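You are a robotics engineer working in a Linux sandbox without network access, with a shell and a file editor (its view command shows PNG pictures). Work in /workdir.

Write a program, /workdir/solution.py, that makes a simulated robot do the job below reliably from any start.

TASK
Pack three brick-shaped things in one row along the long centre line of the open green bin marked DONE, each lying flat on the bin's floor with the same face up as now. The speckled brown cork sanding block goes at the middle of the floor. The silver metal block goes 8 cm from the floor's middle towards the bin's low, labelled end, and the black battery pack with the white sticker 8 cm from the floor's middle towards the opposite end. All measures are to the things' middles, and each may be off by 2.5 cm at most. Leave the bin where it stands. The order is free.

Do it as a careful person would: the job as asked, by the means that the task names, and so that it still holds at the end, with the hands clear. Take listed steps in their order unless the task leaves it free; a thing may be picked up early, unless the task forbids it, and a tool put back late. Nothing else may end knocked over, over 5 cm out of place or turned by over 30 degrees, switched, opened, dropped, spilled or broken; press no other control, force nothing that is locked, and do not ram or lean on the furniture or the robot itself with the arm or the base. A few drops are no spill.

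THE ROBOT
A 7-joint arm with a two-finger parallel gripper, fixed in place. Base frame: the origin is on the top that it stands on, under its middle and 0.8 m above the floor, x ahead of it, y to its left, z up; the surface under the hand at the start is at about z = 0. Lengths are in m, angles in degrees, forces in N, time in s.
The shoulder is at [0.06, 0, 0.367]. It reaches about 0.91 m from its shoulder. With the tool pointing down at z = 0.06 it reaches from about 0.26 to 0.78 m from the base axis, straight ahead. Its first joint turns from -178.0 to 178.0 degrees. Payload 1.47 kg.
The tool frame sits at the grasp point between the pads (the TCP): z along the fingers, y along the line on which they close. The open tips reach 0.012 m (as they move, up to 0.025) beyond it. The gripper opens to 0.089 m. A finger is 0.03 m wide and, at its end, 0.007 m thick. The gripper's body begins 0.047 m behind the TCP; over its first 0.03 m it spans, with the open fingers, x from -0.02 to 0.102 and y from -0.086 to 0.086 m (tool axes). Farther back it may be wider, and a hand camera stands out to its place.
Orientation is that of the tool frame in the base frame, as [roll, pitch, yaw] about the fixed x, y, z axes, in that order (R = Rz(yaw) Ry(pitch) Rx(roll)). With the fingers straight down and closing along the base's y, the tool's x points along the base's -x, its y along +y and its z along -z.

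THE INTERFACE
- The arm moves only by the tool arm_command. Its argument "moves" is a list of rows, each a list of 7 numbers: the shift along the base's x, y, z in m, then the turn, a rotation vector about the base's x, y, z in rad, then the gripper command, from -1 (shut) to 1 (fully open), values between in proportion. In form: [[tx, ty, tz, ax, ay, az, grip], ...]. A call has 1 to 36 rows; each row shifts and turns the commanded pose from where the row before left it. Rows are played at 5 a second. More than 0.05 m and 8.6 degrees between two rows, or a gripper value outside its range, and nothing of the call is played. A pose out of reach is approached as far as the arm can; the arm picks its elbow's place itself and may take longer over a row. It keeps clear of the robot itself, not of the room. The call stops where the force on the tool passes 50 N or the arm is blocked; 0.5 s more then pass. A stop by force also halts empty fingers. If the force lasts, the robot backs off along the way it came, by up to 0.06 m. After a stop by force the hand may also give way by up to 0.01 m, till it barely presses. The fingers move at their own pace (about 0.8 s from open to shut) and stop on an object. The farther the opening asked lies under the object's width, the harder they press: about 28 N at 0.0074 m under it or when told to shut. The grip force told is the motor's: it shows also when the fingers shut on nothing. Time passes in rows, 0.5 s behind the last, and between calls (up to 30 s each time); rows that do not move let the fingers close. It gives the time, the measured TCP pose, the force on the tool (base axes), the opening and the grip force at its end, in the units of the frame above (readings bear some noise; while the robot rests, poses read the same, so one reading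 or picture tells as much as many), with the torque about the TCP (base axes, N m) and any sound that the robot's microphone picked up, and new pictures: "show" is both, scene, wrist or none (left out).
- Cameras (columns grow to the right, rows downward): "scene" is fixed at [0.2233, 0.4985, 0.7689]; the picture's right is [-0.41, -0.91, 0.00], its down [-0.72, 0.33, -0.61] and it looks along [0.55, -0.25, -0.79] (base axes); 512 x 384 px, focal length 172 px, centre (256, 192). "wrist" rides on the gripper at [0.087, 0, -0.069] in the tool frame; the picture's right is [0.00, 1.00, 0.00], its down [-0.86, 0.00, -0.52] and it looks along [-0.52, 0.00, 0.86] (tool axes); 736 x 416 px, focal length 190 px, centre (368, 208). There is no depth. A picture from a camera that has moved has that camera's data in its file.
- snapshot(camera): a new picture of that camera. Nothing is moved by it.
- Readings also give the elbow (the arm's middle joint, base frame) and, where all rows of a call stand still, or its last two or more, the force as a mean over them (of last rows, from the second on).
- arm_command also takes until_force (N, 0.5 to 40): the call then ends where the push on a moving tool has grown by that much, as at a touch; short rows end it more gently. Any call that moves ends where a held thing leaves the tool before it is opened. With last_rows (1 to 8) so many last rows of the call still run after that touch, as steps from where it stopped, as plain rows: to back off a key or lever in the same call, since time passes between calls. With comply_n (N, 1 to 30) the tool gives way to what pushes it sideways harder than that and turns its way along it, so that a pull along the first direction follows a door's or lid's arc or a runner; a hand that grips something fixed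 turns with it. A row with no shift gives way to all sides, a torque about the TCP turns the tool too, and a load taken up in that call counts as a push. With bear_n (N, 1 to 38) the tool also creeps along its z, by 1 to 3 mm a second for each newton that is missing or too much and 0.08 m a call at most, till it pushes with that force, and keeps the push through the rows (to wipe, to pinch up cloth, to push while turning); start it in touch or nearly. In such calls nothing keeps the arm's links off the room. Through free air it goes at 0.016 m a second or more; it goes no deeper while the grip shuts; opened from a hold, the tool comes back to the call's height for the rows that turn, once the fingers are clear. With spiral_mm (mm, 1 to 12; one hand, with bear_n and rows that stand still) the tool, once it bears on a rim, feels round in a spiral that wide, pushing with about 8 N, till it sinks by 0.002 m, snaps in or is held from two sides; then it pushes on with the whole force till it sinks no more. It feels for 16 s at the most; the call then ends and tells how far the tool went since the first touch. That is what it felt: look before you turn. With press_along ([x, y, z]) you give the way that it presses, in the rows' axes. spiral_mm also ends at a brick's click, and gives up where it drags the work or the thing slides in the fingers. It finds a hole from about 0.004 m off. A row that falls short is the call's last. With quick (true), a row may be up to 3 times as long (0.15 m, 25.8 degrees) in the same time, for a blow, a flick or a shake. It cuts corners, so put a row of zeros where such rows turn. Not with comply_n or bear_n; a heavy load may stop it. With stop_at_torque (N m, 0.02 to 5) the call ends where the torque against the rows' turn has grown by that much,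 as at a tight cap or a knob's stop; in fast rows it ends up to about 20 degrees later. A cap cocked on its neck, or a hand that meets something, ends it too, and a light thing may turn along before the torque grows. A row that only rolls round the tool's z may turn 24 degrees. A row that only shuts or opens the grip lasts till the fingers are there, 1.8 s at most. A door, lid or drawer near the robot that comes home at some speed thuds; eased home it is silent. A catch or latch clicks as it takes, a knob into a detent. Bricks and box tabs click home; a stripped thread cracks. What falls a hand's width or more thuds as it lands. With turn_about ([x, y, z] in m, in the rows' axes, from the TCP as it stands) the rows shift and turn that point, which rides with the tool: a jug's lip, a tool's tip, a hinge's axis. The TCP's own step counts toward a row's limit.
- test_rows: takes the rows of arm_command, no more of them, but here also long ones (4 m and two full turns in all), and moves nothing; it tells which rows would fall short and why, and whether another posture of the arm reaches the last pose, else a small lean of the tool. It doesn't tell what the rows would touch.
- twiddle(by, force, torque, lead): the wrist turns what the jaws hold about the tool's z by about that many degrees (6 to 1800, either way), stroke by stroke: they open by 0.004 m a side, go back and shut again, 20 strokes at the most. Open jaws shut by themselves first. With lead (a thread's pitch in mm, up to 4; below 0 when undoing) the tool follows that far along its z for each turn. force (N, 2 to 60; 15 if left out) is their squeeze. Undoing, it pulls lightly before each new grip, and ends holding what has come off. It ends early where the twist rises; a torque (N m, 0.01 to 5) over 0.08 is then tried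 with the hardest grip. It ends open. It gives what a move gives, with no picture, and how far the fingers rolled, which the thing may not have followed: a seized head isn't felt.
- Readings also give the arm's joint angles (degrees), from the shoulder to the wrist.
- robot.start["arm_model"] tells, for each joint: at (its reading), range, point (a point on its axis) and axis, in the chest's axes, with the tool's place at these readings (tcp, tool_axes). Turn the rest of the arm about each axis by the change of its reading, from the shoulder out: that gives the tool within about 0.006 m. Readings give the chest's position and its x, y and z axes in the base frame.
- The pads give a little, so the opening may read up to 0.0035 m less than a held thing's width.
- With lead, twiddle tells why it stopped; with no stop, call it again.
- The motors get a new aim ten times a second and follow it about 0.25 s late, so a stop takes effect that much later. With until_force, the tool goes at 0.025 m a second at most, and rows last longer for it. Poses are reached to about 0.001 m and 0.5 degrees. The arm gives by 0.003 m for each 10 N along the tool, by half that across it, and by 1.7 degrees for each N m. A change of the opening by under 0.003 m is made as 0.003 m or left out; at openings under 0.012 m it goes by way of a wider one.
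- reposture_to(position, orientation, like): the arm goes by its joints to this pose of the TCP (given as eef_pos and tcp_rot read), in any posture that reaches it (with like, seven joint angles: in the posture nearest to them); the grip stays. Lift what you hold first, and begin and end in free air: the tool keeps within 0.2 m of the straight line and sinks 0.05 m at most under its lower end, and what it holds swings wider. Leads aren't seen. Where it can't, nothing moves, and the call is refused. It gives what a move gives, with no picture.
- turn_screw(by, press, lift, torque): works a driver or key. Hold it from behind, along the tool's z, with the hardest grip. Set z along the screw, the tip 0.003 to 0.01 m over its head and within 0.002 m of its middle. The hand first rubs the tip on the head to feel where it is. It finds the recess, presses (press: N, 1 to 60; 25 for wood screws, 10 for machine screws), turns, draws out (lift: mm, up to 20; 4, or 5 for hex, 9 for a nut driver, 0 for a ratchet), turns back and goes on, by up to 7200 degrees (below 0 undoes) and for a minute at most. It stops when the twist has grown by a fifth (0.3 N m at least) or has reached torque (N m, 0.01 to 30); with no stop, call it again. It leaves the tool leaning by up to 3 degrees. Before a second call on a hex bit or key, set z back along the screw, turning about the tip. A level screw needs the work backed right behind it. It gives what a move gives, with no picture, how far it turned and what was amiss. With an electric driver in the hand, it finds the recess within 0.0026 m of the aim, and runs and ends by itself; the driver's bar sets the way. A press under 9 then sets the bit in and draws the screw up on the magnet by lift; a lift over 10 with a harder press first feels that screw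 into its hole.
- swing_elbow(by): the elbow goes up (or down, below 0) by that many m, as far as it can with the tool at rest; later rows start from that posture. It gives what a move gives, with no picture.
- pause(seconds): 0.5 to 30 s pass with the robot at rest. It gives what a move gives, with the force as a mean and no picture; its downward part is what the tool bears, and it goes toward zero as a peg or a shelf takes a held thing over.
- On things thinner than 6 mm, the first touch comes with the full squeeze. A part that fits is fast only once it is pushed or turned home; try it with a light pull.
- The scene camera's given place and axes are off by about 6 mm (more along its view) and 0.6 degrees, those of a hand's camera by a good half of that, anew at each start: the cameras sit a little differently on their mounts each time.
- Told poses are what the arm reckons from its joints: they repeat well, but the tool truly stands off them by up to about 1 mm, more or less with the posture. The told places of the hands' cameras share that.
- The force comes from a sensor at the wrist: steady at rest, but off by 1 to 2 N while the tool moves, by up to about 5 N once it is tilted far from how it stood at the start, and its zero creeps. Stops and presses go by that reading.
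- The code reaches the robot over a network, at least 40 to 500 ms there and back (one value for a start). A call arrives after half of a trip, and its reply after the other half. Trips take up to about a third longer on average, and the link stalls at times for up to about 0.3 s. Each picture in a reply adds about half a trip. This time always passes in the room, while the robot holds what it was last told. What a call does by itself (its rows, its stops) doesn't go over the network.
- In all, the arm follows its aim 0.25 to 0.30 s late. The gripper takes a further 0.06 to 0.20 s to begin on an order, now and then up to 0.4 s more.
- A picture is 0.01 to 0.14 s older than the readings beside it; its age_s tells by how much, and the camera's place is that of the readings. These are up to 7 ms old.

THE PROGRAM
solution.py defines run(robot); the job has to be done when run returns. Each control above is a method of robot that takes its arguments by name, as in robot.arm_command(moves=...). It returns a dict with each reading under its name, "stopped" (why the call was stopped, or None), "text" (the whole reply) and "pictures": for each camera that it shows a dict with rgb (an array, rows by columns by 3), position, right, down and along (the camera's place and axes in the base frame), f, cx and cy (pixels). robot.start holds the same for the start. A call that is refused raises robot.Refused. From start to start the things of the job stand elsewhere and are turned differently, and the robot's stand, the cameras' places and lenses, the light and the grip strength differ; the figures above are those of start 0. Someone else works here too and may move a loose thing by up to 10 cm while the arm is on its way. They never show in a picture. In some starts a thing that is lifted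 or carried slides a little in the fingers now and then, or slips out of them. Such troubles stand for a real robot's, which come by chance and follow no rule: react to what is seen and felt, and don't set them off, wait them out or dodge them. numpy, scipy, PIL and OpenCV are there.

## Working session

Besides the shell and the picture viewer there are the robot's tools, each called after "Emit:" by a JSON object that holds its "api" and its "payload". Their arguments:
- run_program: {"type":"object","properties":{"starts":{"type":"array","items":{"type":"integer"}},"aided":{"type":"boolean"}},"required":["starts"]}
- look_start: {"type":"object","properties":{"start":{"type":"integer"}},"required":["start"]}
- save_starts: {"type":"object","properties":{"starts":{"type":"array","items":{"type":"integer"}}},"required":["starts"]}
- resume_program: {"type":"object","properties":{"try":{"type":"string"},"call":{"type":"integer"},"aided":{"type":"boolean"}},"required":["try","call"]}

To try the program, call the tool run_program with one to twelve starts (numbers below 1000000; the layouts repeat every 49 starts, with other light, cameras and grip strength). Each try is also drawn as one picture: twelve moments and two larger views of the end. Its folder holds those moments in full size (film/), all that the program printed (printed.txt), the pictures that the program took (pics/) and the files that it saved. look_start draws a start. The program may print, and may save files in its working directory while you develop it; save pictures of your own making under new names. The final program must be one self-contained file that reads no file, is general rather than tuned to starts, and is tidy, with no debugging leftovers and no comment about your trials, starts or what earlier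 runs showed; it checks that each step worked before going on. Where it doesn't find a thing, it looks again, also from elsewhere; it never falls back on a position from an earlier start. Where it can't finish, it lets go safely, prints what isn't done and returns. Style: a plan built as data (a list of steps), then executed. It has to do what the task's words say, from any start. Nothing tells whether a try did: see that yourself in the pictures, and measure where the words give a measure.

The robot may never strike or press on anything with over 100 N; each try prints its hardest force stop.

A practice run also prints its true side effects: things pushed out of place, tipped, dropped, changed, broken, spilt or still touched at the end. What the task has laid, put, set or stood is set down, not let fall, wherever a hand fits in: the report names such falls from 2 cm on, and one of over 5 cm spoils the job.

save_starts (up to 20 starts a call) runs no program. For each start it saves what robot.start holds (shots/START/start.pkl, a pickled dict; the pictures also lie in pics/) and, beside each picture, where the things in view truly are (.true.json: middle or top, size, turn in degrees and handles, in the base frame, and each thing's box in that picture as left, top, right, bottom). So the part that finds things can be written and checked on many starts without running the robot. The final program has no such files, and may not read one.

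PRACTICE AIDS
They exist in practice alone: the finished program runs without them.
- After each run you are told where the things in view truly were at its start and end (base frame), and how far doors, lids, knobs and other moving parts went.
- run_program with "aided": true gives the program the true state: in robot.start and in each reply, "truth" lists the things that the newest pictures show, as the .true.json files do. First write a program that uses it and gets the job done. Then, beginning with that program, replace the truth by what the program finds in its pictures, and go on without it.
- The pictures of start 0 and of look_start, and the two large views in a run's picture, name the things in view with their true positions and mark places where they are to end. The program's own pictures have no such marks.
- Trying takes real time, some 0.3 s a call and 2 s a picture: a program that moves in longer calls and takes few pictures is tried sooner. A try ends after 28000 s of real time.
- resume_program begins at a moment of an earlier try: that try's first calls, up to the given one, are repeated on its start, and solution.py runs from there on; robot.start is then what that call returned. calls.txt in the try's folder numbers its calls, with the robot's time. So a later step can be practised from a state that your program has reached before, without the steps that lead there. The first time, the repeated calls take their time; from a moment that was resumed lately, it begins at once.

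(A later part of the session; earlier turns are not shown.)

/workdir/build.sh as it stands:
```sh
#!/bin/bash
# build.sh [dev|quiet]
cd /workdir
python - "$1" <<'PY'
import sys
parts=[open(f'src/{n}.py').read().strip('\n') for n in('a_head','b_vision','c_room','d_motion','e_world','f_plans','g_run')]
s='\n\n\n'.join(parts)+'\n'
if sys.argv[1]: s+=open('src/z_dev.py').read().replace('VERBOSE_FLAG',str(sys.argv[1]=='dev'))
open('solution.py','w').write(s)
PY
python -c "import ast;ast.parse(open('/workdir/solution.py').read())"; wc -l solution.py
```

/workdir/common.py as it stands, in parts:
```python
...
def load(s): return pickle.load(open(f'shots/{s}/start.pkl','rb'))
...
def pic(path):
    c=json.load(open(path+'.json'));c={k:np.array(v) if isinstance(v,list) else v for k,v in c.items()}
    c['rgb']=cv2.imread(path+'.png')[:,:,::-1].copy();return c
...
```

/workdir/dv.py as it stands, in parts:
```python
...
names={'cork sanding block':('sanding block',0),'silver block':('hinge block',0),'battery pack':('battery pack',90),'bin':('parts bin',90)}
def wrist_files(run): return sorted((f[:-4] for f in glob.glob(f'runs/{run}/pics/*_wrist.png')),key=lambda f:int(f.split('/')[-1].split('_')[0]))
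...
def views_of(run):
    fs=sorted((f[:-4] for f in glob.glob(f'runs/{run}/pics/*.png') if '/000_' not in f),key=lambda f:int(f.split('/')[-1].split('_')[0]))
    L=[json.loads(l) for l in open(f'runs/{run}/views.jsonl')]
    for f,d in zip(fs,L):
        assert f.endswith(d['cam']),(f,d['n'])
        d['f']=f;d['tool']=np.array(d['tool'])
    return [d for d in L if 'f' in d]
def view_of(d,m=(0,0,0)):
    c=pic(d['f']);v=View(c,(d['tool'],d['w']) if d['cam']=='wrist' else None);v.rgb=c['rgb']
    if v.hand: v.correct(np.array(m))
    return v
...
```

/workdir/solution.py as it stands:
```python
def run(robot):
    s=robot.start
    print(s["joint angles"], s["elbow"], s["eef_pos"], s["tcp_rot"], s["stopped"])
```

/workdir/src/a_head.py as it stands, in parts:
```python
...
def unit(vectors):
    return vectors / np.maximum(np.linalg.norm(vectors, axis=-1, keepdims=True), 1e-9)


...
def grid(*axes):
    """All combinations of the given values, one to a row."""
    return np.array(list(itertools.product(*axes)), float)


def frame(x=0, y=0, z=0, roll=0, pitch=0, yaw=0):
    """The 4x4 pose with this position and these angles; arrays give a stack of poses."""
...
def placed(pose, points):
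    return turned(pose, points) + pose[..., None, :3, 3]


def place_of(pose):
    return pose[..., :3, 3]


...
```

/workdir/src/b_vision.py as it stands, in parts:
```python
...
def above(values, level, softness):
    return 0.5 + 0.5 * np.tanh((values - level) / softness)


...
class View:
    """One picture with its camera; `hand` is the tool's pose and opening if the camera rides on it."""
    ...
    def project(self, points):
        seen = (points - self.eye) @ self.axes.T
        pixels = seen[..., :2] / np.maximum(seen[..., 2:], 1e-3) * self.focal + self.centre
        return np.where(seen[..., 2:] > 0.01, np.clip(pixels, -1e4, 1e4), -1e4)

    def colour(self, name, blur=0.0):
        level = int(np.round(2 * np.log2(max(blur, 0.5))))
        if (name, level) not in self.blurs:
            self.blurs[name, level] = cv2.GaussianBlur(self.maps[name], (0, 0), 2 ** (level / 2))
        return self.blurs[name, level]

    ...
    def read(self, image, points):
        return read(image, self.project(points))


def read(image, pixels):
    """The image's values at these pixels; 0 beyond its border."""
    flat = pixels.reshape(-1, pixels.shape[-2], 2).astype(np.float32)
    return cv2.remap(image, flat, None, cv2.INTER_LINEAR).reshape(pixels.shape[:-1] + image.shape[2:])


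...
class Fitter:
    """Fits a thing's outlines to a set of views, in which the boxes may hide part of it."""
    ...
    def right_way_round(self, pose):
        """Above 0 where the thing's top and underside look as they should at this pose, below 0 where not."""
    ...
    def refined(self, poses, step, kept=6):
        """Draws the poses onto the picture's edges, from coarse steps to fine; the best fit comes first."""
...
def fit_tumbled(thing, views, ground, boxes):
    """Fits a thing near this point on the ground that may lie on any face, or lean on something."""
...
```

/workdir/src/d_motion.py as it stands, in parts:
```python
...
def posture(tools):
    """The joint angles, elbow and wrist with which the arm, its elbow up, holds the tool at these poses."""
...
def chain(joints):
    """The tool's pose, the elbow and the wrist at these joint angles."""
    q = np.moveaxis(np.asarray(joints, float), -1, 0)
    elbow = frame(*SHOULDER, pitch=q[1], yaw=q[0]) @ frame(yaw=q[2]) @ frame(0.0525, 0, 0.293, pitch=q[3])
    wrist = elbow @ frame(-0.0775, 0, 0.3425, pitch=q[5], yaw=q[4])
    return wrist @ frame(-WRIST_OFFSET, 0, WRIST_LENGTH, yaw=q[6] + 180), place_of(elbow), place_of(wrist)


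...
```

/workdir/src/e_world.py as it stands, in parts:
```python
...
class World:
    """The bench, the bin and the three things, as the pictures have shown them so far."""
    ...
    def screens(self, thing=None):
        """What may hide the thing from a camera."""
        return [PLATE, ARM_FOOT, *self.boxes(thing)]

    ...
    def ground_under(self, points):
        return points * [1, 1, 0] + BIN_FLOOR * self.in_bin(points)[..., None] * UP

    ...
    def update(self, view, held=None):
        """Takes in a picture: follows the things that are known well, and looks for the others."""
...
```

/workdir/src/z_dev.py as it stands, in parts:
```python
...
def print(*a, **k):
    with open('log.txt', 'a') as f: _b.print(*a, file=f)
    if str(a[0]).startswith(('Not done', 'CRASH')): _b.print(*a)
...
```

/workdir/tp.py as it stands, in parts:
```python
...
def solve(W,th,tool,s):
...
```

```bash
cd /workdir && python -c "
from PIL import Image
a=Image.open('runs/023_start90/film/11_227s.png');print(a.size)
b=Image.open('runs/024_start90/pics/000_scene.png');print(b.size)
c=Image.open('runs/024_start90/pics/000_wrist.png');print(c.size)
W=Image.new('RGB',(a.size[0]*2+0,a.size[1]*2))
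W.paste(a.resize((a.size[0]*2,a.size[1]*2),Image.LANCZOS),(0,0));W.save('v/a.png')
"
```

```text
(640, 400)
(512, 384)
(736, 416)
```

View /workdir/v/a.png

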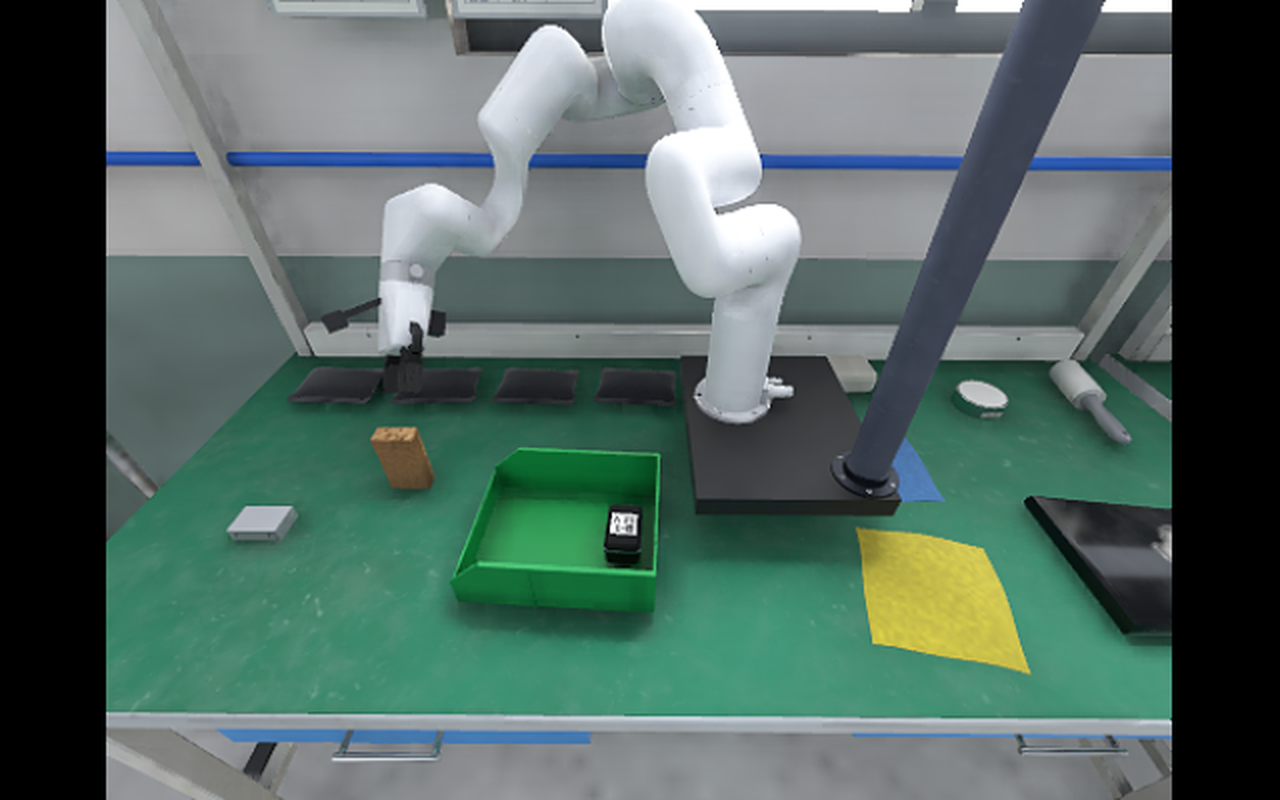

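View /workdir/runs/024_start90/pics/000_scene.png

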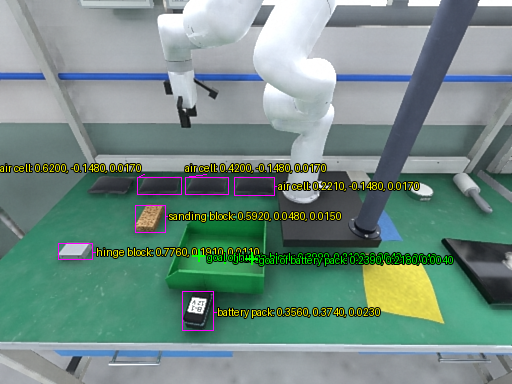

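```bash
cd /workdir && ./build.sh "" && export OMP_NUM_THREADS=1 && cat tp.py | head -40; python - <<'E'
import numpy as np,pickle
import solution as S
np.set_printoptions(precision=3,suppress=True)
q=np.array([-52.3,39.3,48.0,115.2,19.0,43.9,-62.7])
t,e,w=S.chain(q);print(t[:3,3],e,w)
p=S.posture(t);print(p)
st=pickle.load(open('shots/41/start.pkl','rb'))
W=S.World();W.update(S.View(st['pictures']['scene']));print(W.bench.wall_normal,W.bench.wall_offset)
E
```

```text
1651 solution.py
# offline planner test with true poses
exec(open('dv.py').read())
def world(s):
    d=load(s);T=truth(s);W=World()
    tool=frame(*d['eef_pos'],*d['tcp_rot'])
    for v in(View(d['pictures']['scene']),View(d['pictures']['wrist'],(tool,d['gripper_width']))): W.update(v)
    for th in W.things:
        n,dy=names[th.name]
        if th.is_bin and n not in T: T[n]={'centre':T['riveted parts bin']['top'],'yaw':T['riveted parts bin']['yaw']}
        if n in T: th.pose=frame(*T[n]['centre'][:2],0 if th.is_bin else th.size[2]/2,yaw=T[n]['yaw']+dy);th.doubt=.003
        else: th.pose=None
    W.bench.note_clutter(W.boxes())
    return W,tool
def desc(W,th,r,grip):
    if r is None: return 'None'
    h=r@inverse(grip);return '%d z%.2f'%(len(r),placed(h,CORNERS*th.size)[...,2].min(-1).max())
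def solve(W,th,tool,s):
    for k in range(6):
        t0=time.time();P=Planner(W,th,tool);p=P.next_handling()
        if not p.steps: print(s,th.name,'NO PLAN');return
        ks=[x[0] for x in p.steps];kind='lift' if 'lift' in ks else 'let_go' if 'grip' in ks else 'back_out';t=p.steps[2][1]
        o='%2d %-3s %-4s %4.1f R%.2f %s %.1fs'%(s,th.name[:3],{'lift':'pick','let_go':'drag','back_out':'push'}[kind],p.cost,polar_place(place_of(th.pose))[1],np.round(to_polar(t)[[3,4,5]]),time.time()-t0)
        if kind=='lift':
            grip=inverse(th.pose)@t;w=p.steps[3][2];t0=time.time();P.tool=shifted(t,-t[:3,2]*LIFT/-t[2,2]);q=P.deliver(grip,w,P.slots)
            if not q.steps: q=P.deliver(grip,w,P.asides());o+=' ASIDE'
            at=shifted(t,-t[:3,2]*LIFT/-t[2,2]);rs=[]
            for st in q.steps:
                if st[0]=='travel': rs.append(P.room.route(at,st[1],w,th,grip)[1]);at=st[1]
            th.pose=q.steps[-2][1];rel=inverse(W.bin.pose)@th.pose
            print(o,'w',w,np.round(rel[:2,3]*1000),round(yaw_of(rel)),'face',face_of(th.pose),'c%.1f'%q.cost,'GATE' if len(rs)>1 else 'over',[desc(W,th,r,grip) for r in rs],'%.1fs'%(time.time()-t0))
            if 'ASIDE' not in o: return
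            continue
        new=[x for x in p.steps if x[0]=='slide'][0][3];print(o,'move',np.round(place_of(new)-place_of(th.pose),3)[:2],round(wrap(yaw_of(new)-yaw_of(th.pose))));th.pose=new
if __name__=='__main__':
  for s in map(int,sys.argv[1:]):
    W,tool=world(s)
    for th in W.bricks:
        if th.pose is None or W.bin.pose is None: print(s,th.name,'unknown');continue
        solve(W,th,tool,s)
[0.578 0.048 0.164] [ 0.221 -0.144  0.571] [ 0.502 -0.091  0.368]
(array([-10.157,  28.43 ,   0.   , 113.624,  46.232,  57.287, -75.211]), array([ 0.243, -0.033,  0.6  ]), array([ 0.51 , -0.081,  0.377]))
[-0. -1. -0.] 0.3349999999999998
```

View /workdir/runs/023_start90/film.png

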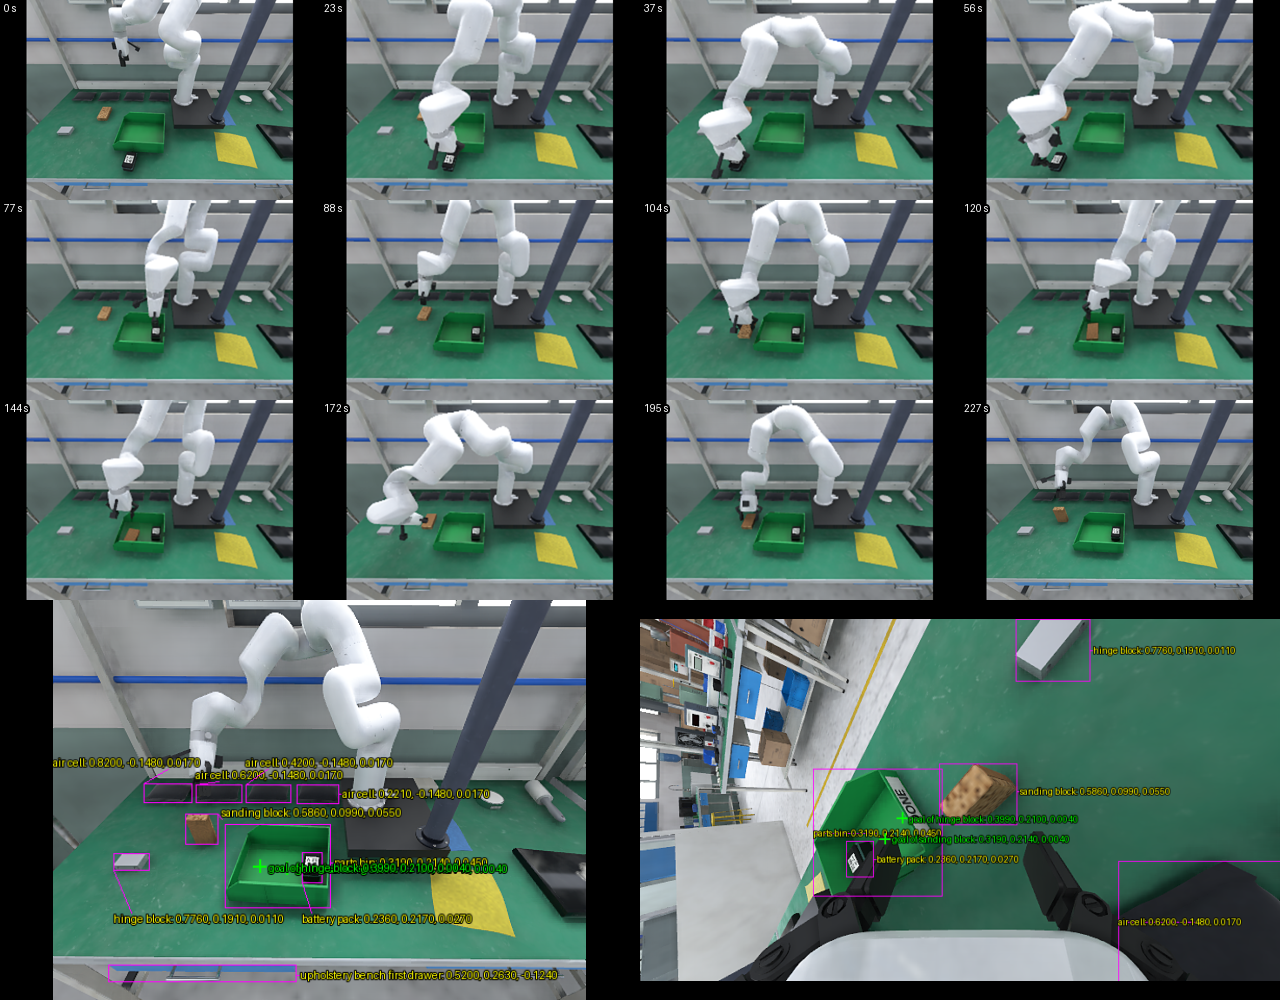

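```bash
cd /workdir && python - <<'E'
import json,numpy as np
c=json.load(open('runs/024_start90/pics/000_scene.json'));print(c)
E
grep -h "blocked" runs/0{12,13,15,16,20,21,22}*/log.txt | grep -v "^Packing\|^Going" | cut -c1-150
```

```text
{'position': [0.22, 0.6455, 0.6099], 'right': [-0.9999, -0.0121, 0.0], 'down': [-0.0077, 0.6308, -0.7759], 'along': [0.0094, -0.7758, -0.6309], 'f': 237.3, 'cx': 256.0, 'cy': 192.0, 'age_s': 0.106}
      stop: stopped in row 12: the arm was blocked (forearm on [0.5879, 0.0373, 0.1712] F [0.0, 0.2, 0.0] w 0.0887
      stop: stopped in row 23: the arm was blocked; the comman [0.5594, 0.0444, 0.1674] F [-0.2, 0.3, -0.2] w 0.0887
```

```bash
cd /workdir && python - <<'E'
import json,glob,numpy as np
res=[]
for f in glob.glob('runs/0*/pics/*.json')+glob.glob('shots/*/pics/*.json'):
    if 'true' in f: continue
    c=json.load(open(f))
    if 'along' not in c: continue
    a,r,d=map(np.array,(c['along'],c['right'],c['down']))
    best=0
    up=[]
    for u,v in((-1,-1),(1,-1),(0,-1),(-1,0),(1,0)):
        ray=a+r*u*c['cx']/c['f']+d*v*c['cy']/c['f'];ray/=np.linalg.norm(ray);up.append(ray[2])
    if 'scene' in f: res.append((c['position'][2]+0.8*np.tan(np.arcsin(up[2])),f,c['position'],np.round(a,2)))
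res.sort(key=lambda x:-x[0])
seen=set()
for r in res:
    k=tuple(np.round(r[2],1))
    if k in seen: continue
    seen.add(k);print(r)
    if len(seen)>8:break
E
```

```text
(np.float64(0.946654421074755), 'runs/021_start96/pics/000_scene.json', [0.0526, -0.6452, 0.6114], array([ 0.45,  0.82, -0.36]))
(np.float64(0.9052410905251658), 'shots/17/pics/000_scene.json', [0.2195, 0.6448, 0.7709], array([-0.09, -0.88, -0.46]))
(np.float64(0.8558418422043697), 'shots/29/pics/000_scene.json', [0.3968, 0.4967, 0.7699], array([-0.55, -0.57, -0.61]))
(np.float64(0.8546649983654546), 'runs/009_start24/pics/000_scene.json', [0.4016, 0.6455, 0.7701], array([ 0.28, -0.77, -0.57]))
(np.float64(0.8386440366126201), 'runs/022_start92/pics/000_scene.json', [0.4011, -0.645, 0.6107], array([ 0.19,  0.85, -0.48]))
(np.float64(0.8286262935402229), 'runs/016_start57/pics/000_scene.json', [0.0507, 0.6455, 0.7698], array([ 0.12, -0.77, -0.63]))
(np.float64(0.7995734384614187), 'runs/020_start75/pics/000_scene.json', [0.4017, -0.6455, 0.7701], array([ 0.28,  0.77, -0.57]))
(np.float64(0.7548960505343336), 'shots/47/pics/000_scene.json', [0.2198, -0.4958, 0.7695], array([-0.04,  0.72, -0.69]))
(np.float64(0.7304851699682977), 'shots/12/pics/000_scene.json', [0.0525, -0.6465, 0.7694], array([ 0.41,  0.58, -0.7 ]))
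```

```bash
cd /workdir && python - <<'E'
from PIL import Image
fs=['runs/021_start96/pics/000_scene.png','shots/17/pics/000_scene.png','shots/29/pics/000_scene.png','runs/022_start92/pics/000_scene.png']
W=Image.new('RGB',(1280,960))
for i,f in enumerate(fs): W.paste(Image.open(f).convert('RGB').resize((640,480),Image.LANCZOS),(i%2*640,i//2*480))
W.save('v/a.png')
E
```

```text
(no output)
```

View /workdir/v/a.png

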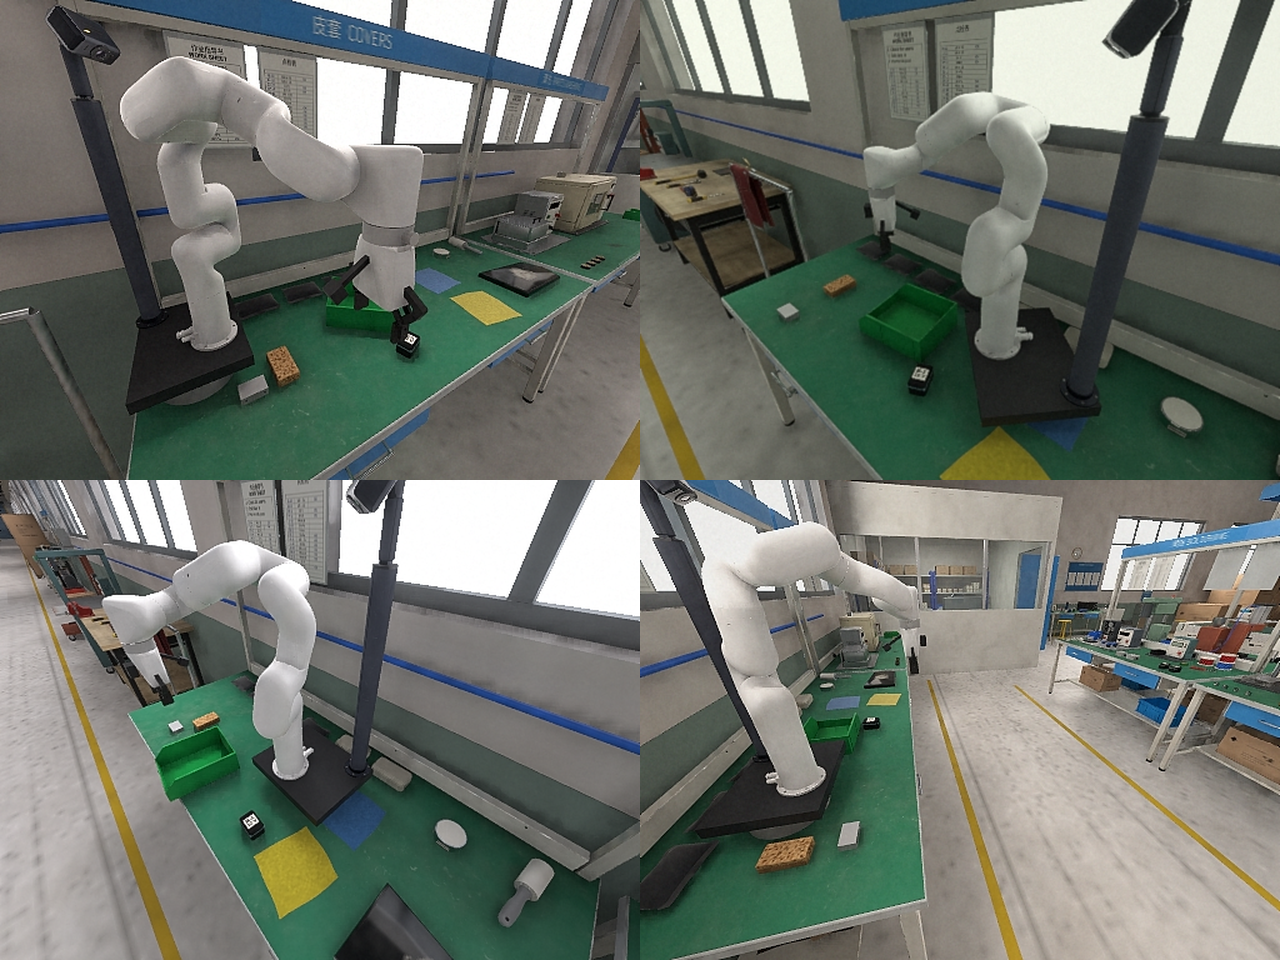

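```bash
cd /workdir && python - <<'E'
from PIL import Image,ImageDraw
import json
items=[('runs/021_start96/pics/000_scene.png',(110,0,290,135)),('shots/17/pics/000_scene.png',(150,0,330,135)),('shots/29/pics/000_scene.png',(150,0,330,135)),('runs/024_start90/pics/000_scene.png',(70,0,250,135))]
W=Image.new('RGB',(1440,1080))
for i,(f,b) in enumerate(items):
    im=Image.open(f).convert('RGB').crop(b).resize((720,540),Image.BICUBIC);d=ImageDraw.Draw(im)
    for x in range(b[0],b[2],20): d.line([((x-b[0])*4,0),((x-b[0])*4,8)],fill='red');d.text(((x-b[0])*4+2,8),str(x),fill='red')
    for y in range(0,135,20): d.line([(0,y*4),(8,y*4)],fill='red');d.text((10,y*4),str(y),fill='red')
    W.paste(im,(i%2*720,i//2*540))
W.save('v/a.png')
for s in (47,17,29,41):
    T=json.load(open(f'shots/{s}/pics/000_scene.true.json'))
    T=T if isinstance(T,list) else T.get('things',T)
    print(s,[(t['name'],t.get('centre',t.get('top'))) for t in T if 'air' in t['name'] or 'drawer' in t['name']])
E
```

```text
47 [('air cell', [0.43, 0.198, 0.017]), ('air cell', [0.23, 0.198, 0.017])]
17 [('air cell', [0.228, -0.437, 0.017]), ('air cell', [0.087, -0.296, 0.017]), ('air cell', [0.369, -0.579, 0.017])]
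29 []
41 []
```

View /workdir/v/a.png

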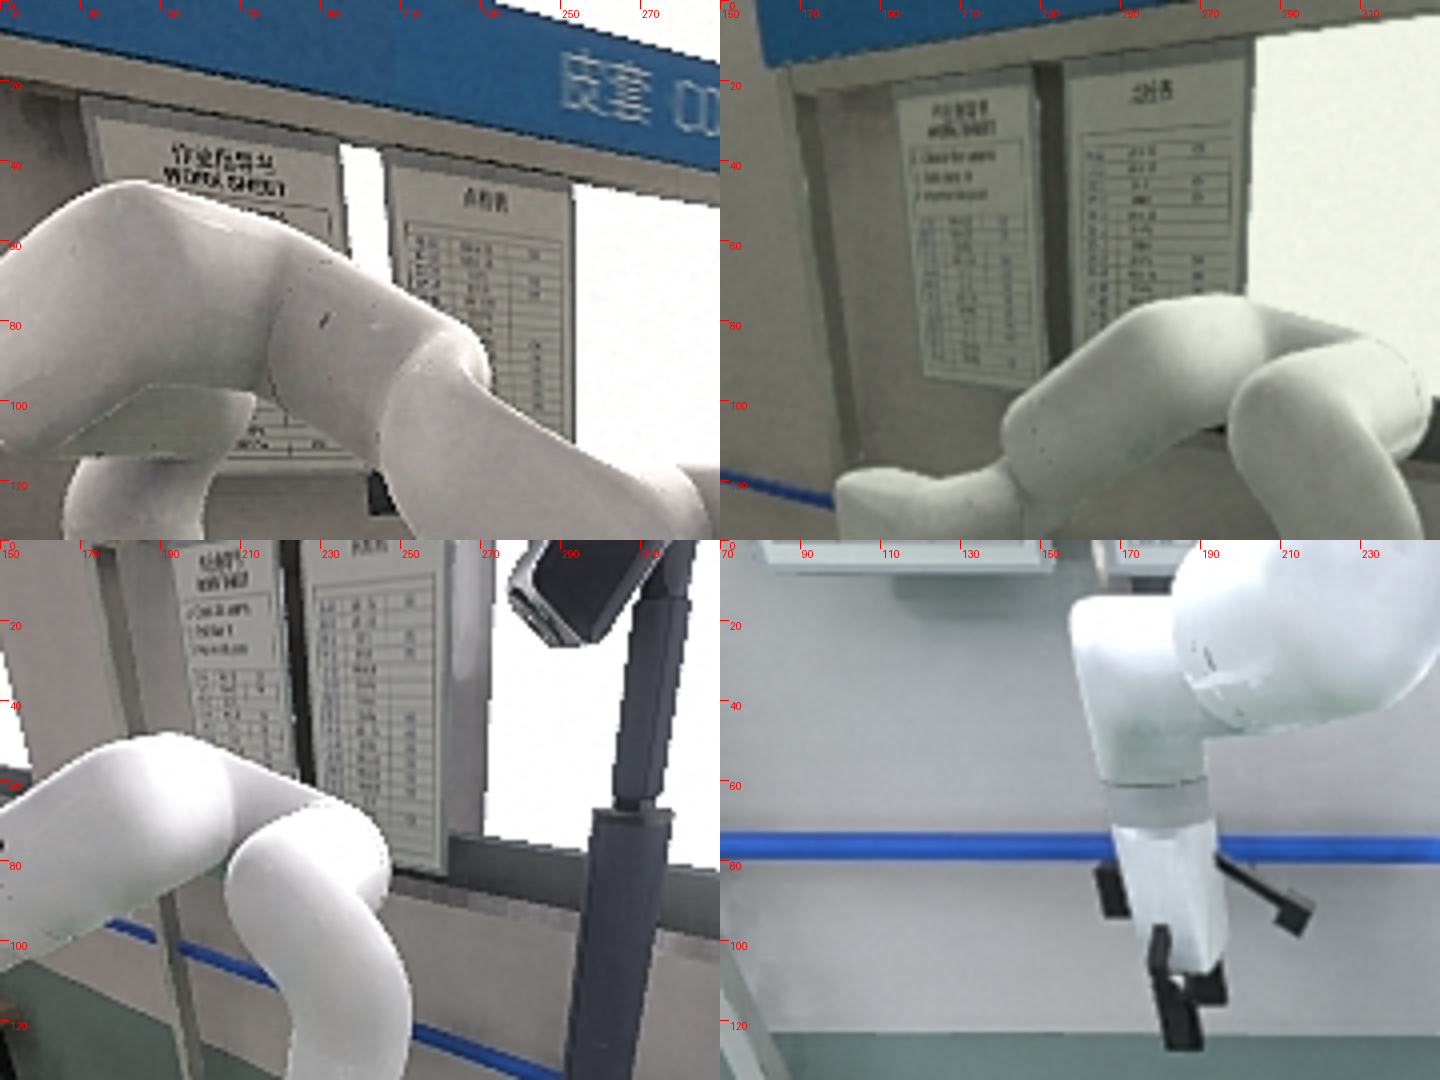

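```bash
cd /workdir && python - <<'E'
import json,numpy as np
np.set_printoptions(precision=3,suppress=True)
def ray(f,u,v):
    c=json.load(open(f));a,r,d=map(np.array,(c['along'],c['right'],c['down']))
    x=a+r*(u-c['cx'])/c['f']+d*(v-c['cy'])/c['f'];return np.array(c['position']),x/np.linalg.norm(x)
def bench(o,u,w):
    R=np.array([[*u,0],[*w,0],[0,0,1]]);return lambda r:(R@(r[0]-[*o,0]),R@r[1])
def tri(rs):
    A=sum(np.eye(3)-np.outer(d,d) for p,d in rs);b=sum((np.eye(3)-np.outer(d,d))@p for p,d in rs);x=np.linalg.solve(A,b)
    return x,[round(float(np.linalg.norm(np.cross(x-p,d))),3) for p,d in rs]
f90,f17,f96='runs/024_start90/pics/000_scene.json','shots/17/pics/000_scene.json','runs/021_start96/pics/000_scene.json'
s=np.sqrt(.5)
b90=bench((.82,-.148),(1,0),(0,-1))
for k in (0,1):
  b17=bench((.369+k*.1414,-.579-k*.1414),(s,-s),(-s,-s))
  print(k,'LL',tri([b90(ray(f90,82,8)),b17(ray(f17,201,94))]))
  for o in(.03,-.17,.23):
    b96=bench((o,.198),(-1,0),(0,1))
    print(k,o,tri([b96(ray(f96,130,24)),b17(ray(f17,193,22))]),tri([b96(ray(f96,254,46)),b17(ray(f17,283,9))]))
E
```

```text
0 LL (array([-0.181, -0.107,  0.626]), [0.033, 0.033])
0 0.03 (array([-0.045, -0.006,  0.884]), [0.016, 0.016]) (array([-0.467, -0.017,  0.882]), [0.018, 0.018])
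0 -0.17 (array([-0.24 , -0.16 ,  0.847]), [0.026, 0.026]) (array([-0.58 , -0.178,  0.844]), [0.029, 0.029])
0 0.23 (array([0.15 , 0.147, 0.92 ]), [0.006, 0.006]) (array([-0.353,  0.145,  0.921]), [0.008, 0.008])
1 LL (array([-0.014,  0.184,  0.596]), [0.01, 0.01])
1 0.03 (array([-0.05 ,  0.147,  0.92 ]), [0.006, 0.006]) (array([-0.553,  0.145,  0.921]), [0.008, 0.008])
1 -0.17 (array([-0.245, -0.006,  0.884]), [0.016, 0.016]) (array([-0.667, -0.017,  0.882]), [0.018, 0.018])
1 0.23 (array([0.144, 0.3  , 0.956]), [0.004, 0.004]) (array([-0.44 ,  0.306,  0.959]), [0.002, 0.002])
```

```bash
cd /workdir && cat dv.py | head -20; cat tr.py | head -30; ls runs/022_start90/pics | head; head -c 900 runs/022_start90/views.jsonl
```

```text
# dev: load the program's code and run pictures
import sys,time,glob,json,re
from common import load,truth,pic
exec(''.join(open(f'src/{n}.py').read() for n in('a_head','b_vision','c_room','d_motion','e_world','f_plans')))
np.set_printoptions(suppress=True,precision=3,linewidth=200)
names={'cork sanding block':('sanding block',0),'silver block':('hinge block',0),'battery pack':('battery pack',90),'bin':('parts bin',90)}
def wrist_files(run): return sorted((f[:-4] for f in glob.glob(f'runs/{run}/pics/*_wrist.png')),key=lambda f:int(f.split('/')[-1].split('_')[0]))
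def tool_of(c):
    y=c['right'];a=np.radians(31.15);z=c['along']*np.cos(a)-c['down']*np.sin(a);x=np.cross(y,z)
    t=np.eye(4);t[:3,:3]=np.stack([x,y,z],1);t[:3,3]=c['position']-t[:3,:3]@[.0866,0,-.0685];return t
def wview(f,w=.089,m=(0,0,0)):
    c=pic(f);v=View(c,(tool_of(c),w));v.correct(np.array(m)/1000);v.rgb=c['rgb'];return v
def overlay(v,th,pose,col=(255,0,255),im=None,k=2):
    if im is None: im=cv2.resize(v.rgb[:,:,::-1],None,fx=k,fy=k,interpolation=cv2.INTER_CUBIC)
    for o in th.outlines:
        P=placed(pose,o.points);e=v.eye-P
        c=(dot(turned(pose,o.first),e)>0)!=(dot(turned(pose,o.second),e)>0)
        for p in v.project(P[c]): cv2.circle(im,tuple(((p+.5)*k*16-8).astype(int)),24,col,-1,cv2.LINE_AA,4)
    return im
def views_of(run):
# draw carrying routes from above: tr.py out start:thing ...
exec(open('tp.py').read().split("if __name__")[0])
def canvas(W):
    im=np.zeros((CHART.shape[0],CHART.shape[1],3),np.uint8);im[W.bench.inside>0]=(70,110,60);im[W.bench.clutter_gap<=0]=(40,40,40)
    for b in [PLATE,*W.boxes()]:
        cv2.fillConvexPoly(im,cv2.convexHull(((placed(b.pose,CORNERS*b.size)[:,:2]-CHART_CORNER)/CELL).astype(int)),(200,200,200) if b is not PLATE else (0,0,0))
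    return im
def px(p): return tuple((((p[:2]-CHART_CORNER)/CELL+.5)*2).astype(int))
ims=[]
for a in sys.argv[2:]:
    s,k=map(int,a.split(':'));W,tool=world(s);th=W.bricks[k]
    P=Planner(W,th,tool);p=P.next_handling();t=p.steps[2][1];grip=inverse(th.pose)@t;w=p.steps[3][2];P.tool=shifted(t,-t[:3,2]*LIFT/-t[2,2]);q=P.deliver(grip,w,P.slots)
    im=cv2.resize(canvas(W),None,fx=2,fy=2);at=shifted(t,-t[:3,2]*LIFT/-t[2,2])
    for st in q.steps:
        if st[0]=='travel':
            r=P.room.route(at,st[1],w,th,grip)[1];at=st[1];h=r@inverse(grip)
            for x,y in zip(r,h):
                z=placed(y,CORNERS*th.size)[:,2].min();cv2.circle(im,px(place_of(y)),2,(0,int(max(0,255-1500*max(z-.05,0))),255),-1);cv2.line(im,px(place_of(x)),px(placed(x,np.array([[.04,0,0]]))[0]),(255,128,0),1)
            print(a,len(r),np.round(to_polar(r[0]),2),np.round(to_polar(r[-1]),2),'max strain %.1f carry %.1f'%(P.room.strain(r,w,.035).max(),P.room.carrying_strain(th,h).max()))
    c=px(place_of(W.bin.pose)*.6);im=cv2.getRectSubPix(im,(360,360),tuple(map(float,c)))[::-1].copy();cv2.putText(im,a,(4,16),0,.5,(0,255,255),1);ims.append(im)
while len(ims)%3: ims.append(ims[0]*0)
cv2.imwrite(sys.argv[1],np.vstack([np.hstack(ims[i:i+3]) for i in range(0,len(ims),3)]))
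000_scene.json
000_scene.png
000_wrist.json
000_wrist.png
006_wrist.json
006_wrist.png
011_wrist.json
011_wrist.png
016_wrist.json
016_wrist.png
{"n": 1, "cam": "wrist", "tool": [[-0.9773169873782627, 0.07384930089013313, -0.19848875771669133, 0.3286], [0.10789679990842034, 0.9801023302015238, -0.16660643115758061, 0.256], [0.18223552549214744, -0.18424359715219935, -0.9658387599164878, 0.2405], [0.0, 0.0, 0.0, 1.0]], "w": 0.0887, "truth": {"sanding block": {"name": "sanding block", "centre": [0.592, 0.048, 0.015], "size": [0.11, 0.062, 0.03], "yaw": 90.0, "tilt": 0, "foot_top_z": [0.0, 0.03]}, "riveted parts bin": {"name": "riveted parts bin", "top": [0.319, 0.214, 0.004], "size": [0.184, 0.244], "yaw": 87.0}, "hinge block": {"name": "hinge block", "centre": [0.776, 0.191, 0.011], "size": [0.07, 0.045, 0.022], "yaw": 0.0, "tilt": 0, "foot_top_z": [0.0, 0.022]}, "battery pack": {"name": "battery pack", "centre": [0.356, 0.374, 0.023], "size": [0.05, 0.075, 0.045], "yaw": -8.0, "tilt": 0, "foot_top_z": [0.0, 0.045]}, "parts bin": 
```

```bash
cd /workdir && sed -n 20,40p dv.py; cat > sp.py <<'E'
exec(open('dv.py').read())
from multiprocessing import Pool
def job(run):
    out=[]
    try: J=[json.loads(l) for l in open(f'runs/{run}/views.jsonl')]
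    except: return out
    J=[j for j in J if j['cam']=='wrist'];F=wrist_files(run)[1:]
    if len(J)!=len(F): return out
    for j,f in zip(J,F):
        T=j['truth'].get('sanding block')
        if not T or j['held'] or T['tilt'] not in (0,180): continue
        if np.linalg.norm(np.array(j['pos'])-T['centre'])>.3: continue
        c=pic(f);v=View(c,(np.array(j['tool']),j['w']))
        W=World();th=W.bricks[1]
        for o in W.things:
            n,dy=names[o.name]
            if n in j['truth']: t=j['truth'][n];o.pose=frame(*t['centre'][:2],0 if o.is_bin else t['centre'][2],yaw=t['yaw']+dy)
        Fi=Fitter(th,[v],place_of(th.pose),W.screens(th));fit=Fi.refined(th.pose[None],.003)[0]
        if fit.merit<.6: continue
        g=v.maps['rgb'][...,1]+8
        pts=placed(fit.pose,grid((-.2,-.1,0,.1,.2),(-.25,0,.25),(.5,))*th.size)
        out.append((run,f[-13:-6],T['tilt'],float(np.linalg.norm(v.eye-place_of(fit.pose))),Fi.right_way_round(fit.pose)-Fi.right_way_round(fit.pose@HALF_TURNS[1]),float(v.read(v.maps['speckled'],pts).mean())))
    return out
if __name__=='__main__':
    runs=sorted(r[5:] for r in glob.glob('runs/0[12]*') if int(r[5:8])>=16)
    R=sum(Pool(4).map(job,runs),[])
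    import pickle;pickle.dump(R,open('v/sp.pkl','wb'))
    up=sorted((r for r in R if r[2]==0),key=lambda r:r[4]);dn=sorted((r for r in R if r[2]==180),key=lambda r:-r[4])
    print(len(up),len(dn))
    for r in up[:14]+dn[:14]: print(r[0],r[1],r[2],'%.2f %.2f %.2f'%r[3:])
E
nproc; export OMP_NUM_THREADS=1; time python sp.py
```

```text
def views_of(run):
    fs=sorted((f[:-4] for f in glob.glob(f'runs/{run}/pics/*.png') if '/000_' not in f),key=lambda f:int(f.split('/')[-1].split('_')[0]))
    L=[json.loads(l) for l in open(f'runs/{run}/views.jsonl')]
    for f,d in zip(fs,L):
        assert f.endswith(d['cam']),(f,d['n'])
        d['f']=f;d['tool']=np.array(d['tool'])
    return [d for d in L if 'f' in d]
def view_of(d,m=(0,0,0)):
    c=pic(d['f']);v=View(c,(d['tool'],d['w']) if d['cam']=='wrist' else None);v.rgb=c['rgb']
    if v.hand: v.correct(np.array(m))
    return v
def true_pose(d,th):
    n,dy=names[th.name];T=d['truth'].get(n)
    if T is None or T['tilt']>2: return None
    return frame(*T['centre'][:2],0 if th.is_bin else T['centre'][2],yaw=T['yaw']+dy)
2
279 18
022_start95 ics/167 0 0.18 -0.28 0.36
016_start63 ics/148 0 0.18 -0.19 0.40
016_start61 ics/107 0 0.17 -0.12 0.44
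020_start75 ics/036 0 0.29 -0.03 0.36
020_start75 ics/099 0 0.17 -0.02 0.49
016_start66 ics/157 0 0.30 0.00 0.00
021_start91 ics/055 0 0.28 0.00 0.00
016_start33 ics/450 0 0.18 0.03 0.52
016_start56 ics/216 0 0.17 0.06 0.53
021_start97 ics/132 0 0.17 0.06 0.53
020_start76 ics/111 0 0.17 0.07 0.54
020_start82 ics/364 0 0.18 0.13 0.56
020_start82 ics/213 0 0.23 0.18 0.94
016_start53 ics/122 0 0.22 0.22 0.54
022_start90 ics/148 180 0.18 -0.43 0.03
016_start56 ics/106 180 0.18 -0.45 0.04
020_start72 ics/133 180 0.18 -0.45 0.05
020_start72 ics/129 180 0.22 -0.86 0.07
021_start85 ics/083 180 0.19 -0.93 0.03
020_start72 ics/124 180 0.24 -0.93 0.03
021_start85 ics/078 180 0.22 -0.94 0.03
016_start56 ics/099 180 0.22 -0.94 0.03
022_start90 ics/119 180 0.23 -0.95 0.03
022_start90 ics/139 180 0.24 -0.96 0.02
022_start90 ics/217 180 0.22 -0.96 0.02
022_start90 ics/093 180 0.22 -0.96 0.02
022_start90 ics/245 180 0.22 -0.96 0.02
022_start90 ics/144 180 0.22 -0.96 0.02
real	0m12.892s
user	0m21.549s
sys	0m1.672s
```

```bash
cd /workdir && cat > sp2.py <<'E'
exec(open('dv.py').read())
C=[('022_start95',167),('016_start63',148),('016_start61',107),('020_start75',36),('020_start75',99),('016_start33',450),('016_start56',216),('021_start97',132),('022_start90',148),('016_start56',106),('020_start72',133),('020_start72',129)]
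ims=[]
for r,n in C:
    d=[d for d in views_of(r) if d['f'].endswith('/%03d_wrist'%n)][0];v=view_of(d);T=d['truth']['sanding block']
    p=v.project(np.array([T['centre']]))[0]
    a=cv2.getRectSubPix(v.rgb[...,::-1].copy(),(160,160),tuple(map(float,p)));b=cv2.getRectSubPix((v.maps['speckled']*255).astype(np.uint8),(160,160),tuple(map(float,p)))
    ims.append(cv2.resize(np.hstack([a,np.dstack([b]*3)]),None,fx=1.4,fy=1.4))
cv2.imwrite('v/a.png',np.vstack([np.hstack(ims[i:i+3]) for i in range(0,12,3)]))
E
python sp2.py
```

```text
(no output)
```

View /workdir/v/a.png

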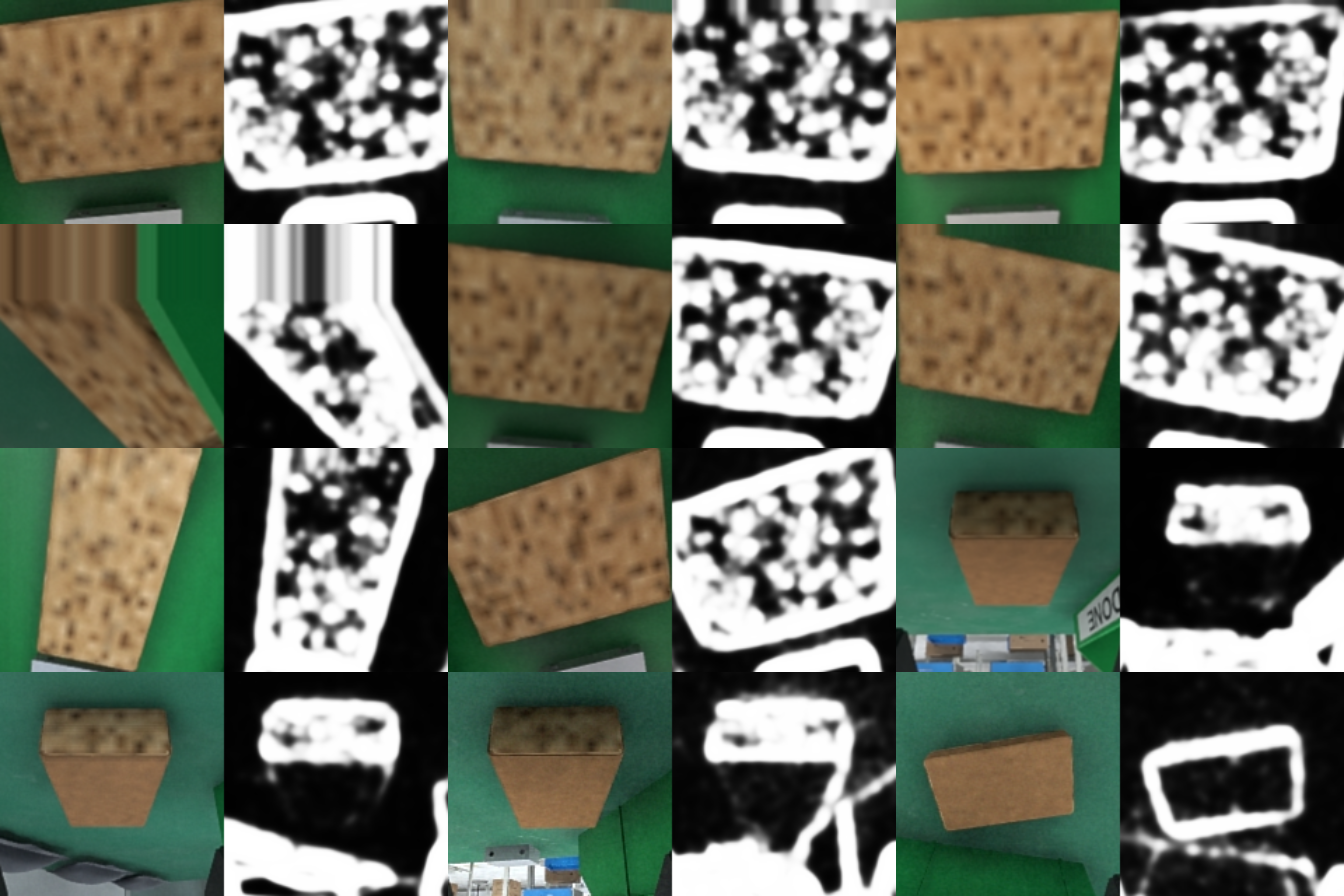

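```bash
cd /workdir && cat > sp.py <<'E'
exec(open('dv.py').read())
from multiprocessing import Pool
def job(run):
    out=[]
    try: D=views_of(run)
    except: return out
    for j in D:
        if j['cam']!='wrist': continue
        T=j['truth'].get('sanding block')
        if not T or j['held'] or T['tilt'] not in (0,180,90): continue
        if np.linalg.norm(np.array(j['pos'])-T['centre'])>.32: continue
        v=view_of(j)
        W=World();th=W.bricks[1]
        for o in W.things:
            n,dy=names[o.name]
            if n in j['truth']: t=j['truth'][n];o.pose=frame(*t['centre'][:2],0 if o.is_bin else t['centre'][2],yaw=t['yaw']+dy)
        Fi=Fitter(th,[v],place_of(th.pose),W.screens(th))
        fit=Fi.refined(th.pose[None],.003)[0] if T['tilt']!=90 else fit_tumbled(th,[v],W.ground_under(place_of(th.pose)),W.screens(th))
        if fit.merit<.6: continue
        pose=fit.pose
        if (v.eye-place_of(pose))@pose[:3,2]<0: pose=pose@HALF_TURNS[1]
        pts=placed(pose,grid(np.linspace(-.2,.2,9),np.linspace(-.25,.25,7),(.5,))*th.size)
        facing=np.clip(unit(v.eye-pts)@pose[:3,2]*4-.3,0,1)*v.read(Fi.masks[0],pts)
        if facing.mean()<.2: continue
        sh=np.log(v.read(v.colour('rgb',.7),pts)[...,1]+8)
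        d=np.abs(np.diff(sh.reshape(9,7),axis=1)).ravel();f=facing.reshape(9,7);f=np.minimum(f[:,1:],f[:,:-1]).ravel()
        out.append((run,j['f'][-9:-6],T['tilt'],float(np.linalg.norm(v.eye-place_of(fit.pose))),facing.mean(),*[np.sum(f*above(d,k,k/3))/f.sum() for k in(.015,.02,.03)]))
    return out
if __name__=='__main__':
    runs=sorted(r[5:] for r in glob.glob('runs/0[12]*') if int(r[5:8])>=12)
    R=sum(Pool(2).map(job,runs),[])
    up=sorted((r for r in R if r[2]==0),key=lambda r:r[6]);dn=sorted((r for r in R if r[2]==180),key=lambda r:-r[6]);e=[r for r in R if r[2]==90]
    print(len(up),len(dn))
    for r in up[:8]+dn[:8]+e: print(r[0],r[1],r[2],'%.2f %.2f | %.2f %.2f %.2f'%r[3:])
E
export OMP_NUM_THREADS=1; time python sp.py
```

```text
452 20
013_start33 212 0 0.32 1.00 | 0.77 0.74 0.68
015_start44 237 0 0.28 0.64 | 0.81 0.74 0.65
015_start0 234 0 0.32 1.00 | 0.79 0.74 0.65
012_start2 048 0 0.27 1.00 | 0.79 0.75 0.65
016_start59 055 0 0.18 1.00 | 0.80 0.75 0.68
016_start60 057 0 0.20 1.00 | 0.82 0.75 0.67
022_start69 072 0 0.25 1.00 | 0.80 0.75 0.68
013_start15 218 0 0.32 1.00 | 0.79 0.75 0.71
020_start72 129 180 0.22 1.00 | 0.63 0.52 0.37
020_start72 124 180 0.24 1.00 | 0.58 0.48 0.29
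022_start90 245 180 0.22 1.00 | 0.56 0.44 0.26
016_start56 099 180 0.22 1.00 | 0.57 0.44 0.25
021_start85 083 180 0.19 1.00 | 0.53 0.44 0.28
022_start90 123 180 0.19 1.00 | 0.53 0.41 0.25
022_start90 217 180 0.22 1.00 | 0.49 0.41 0.21
022_start90 093 180 0.22 1.00 | 0.53 0.40 0.23
016_start56 127 90 0.22 1.00 | 0.85 0.81 0.73
016_start56 132 90 0.16 1.00 | 0.86 0.82 0.76
016_start56 149 90 0.22 1.00 | 0.57 0.45 0.28
016_start56 153 90 0.19 0.85 | 0.91 0.83 0.72
016_start56 166 90 0.22 1.00 | 0.52 0.44 0.28
016_start56 171 90 0.16 1.00 | 0.93 0.87 0.79
020_start72 159 90 0.22 0.89 | 0.87 0.83 0.76
021_start85 105 90 0.22 0.40 | 0.70 0.68 0.62
021_start85 109 90 0.22 0.93 | 0.86 0.83 0.76
021_start90 141 90 0.22 1.00 | 0.94 0.92 0.84
021_start90 146 90 0.22 0.99 | 0.92 0.87 0.80
021_start90 159 90 0.28 1.00 | 0.93 0.91 0.85
021_start90 216 90 0.32 0.81 | 0.91 0.82 0.58
021_start90 253 90 0.32 0.83 | 0.96 0.89 0.63
022_start90 168 90 0.22 0.83 | 0.83 0.78 0.70
022_start90 200 90 0.21 0.84 | 0.33 0.21 0.09
real	0m22.549s
user	0m42.105s
sys	0m1.525s
```

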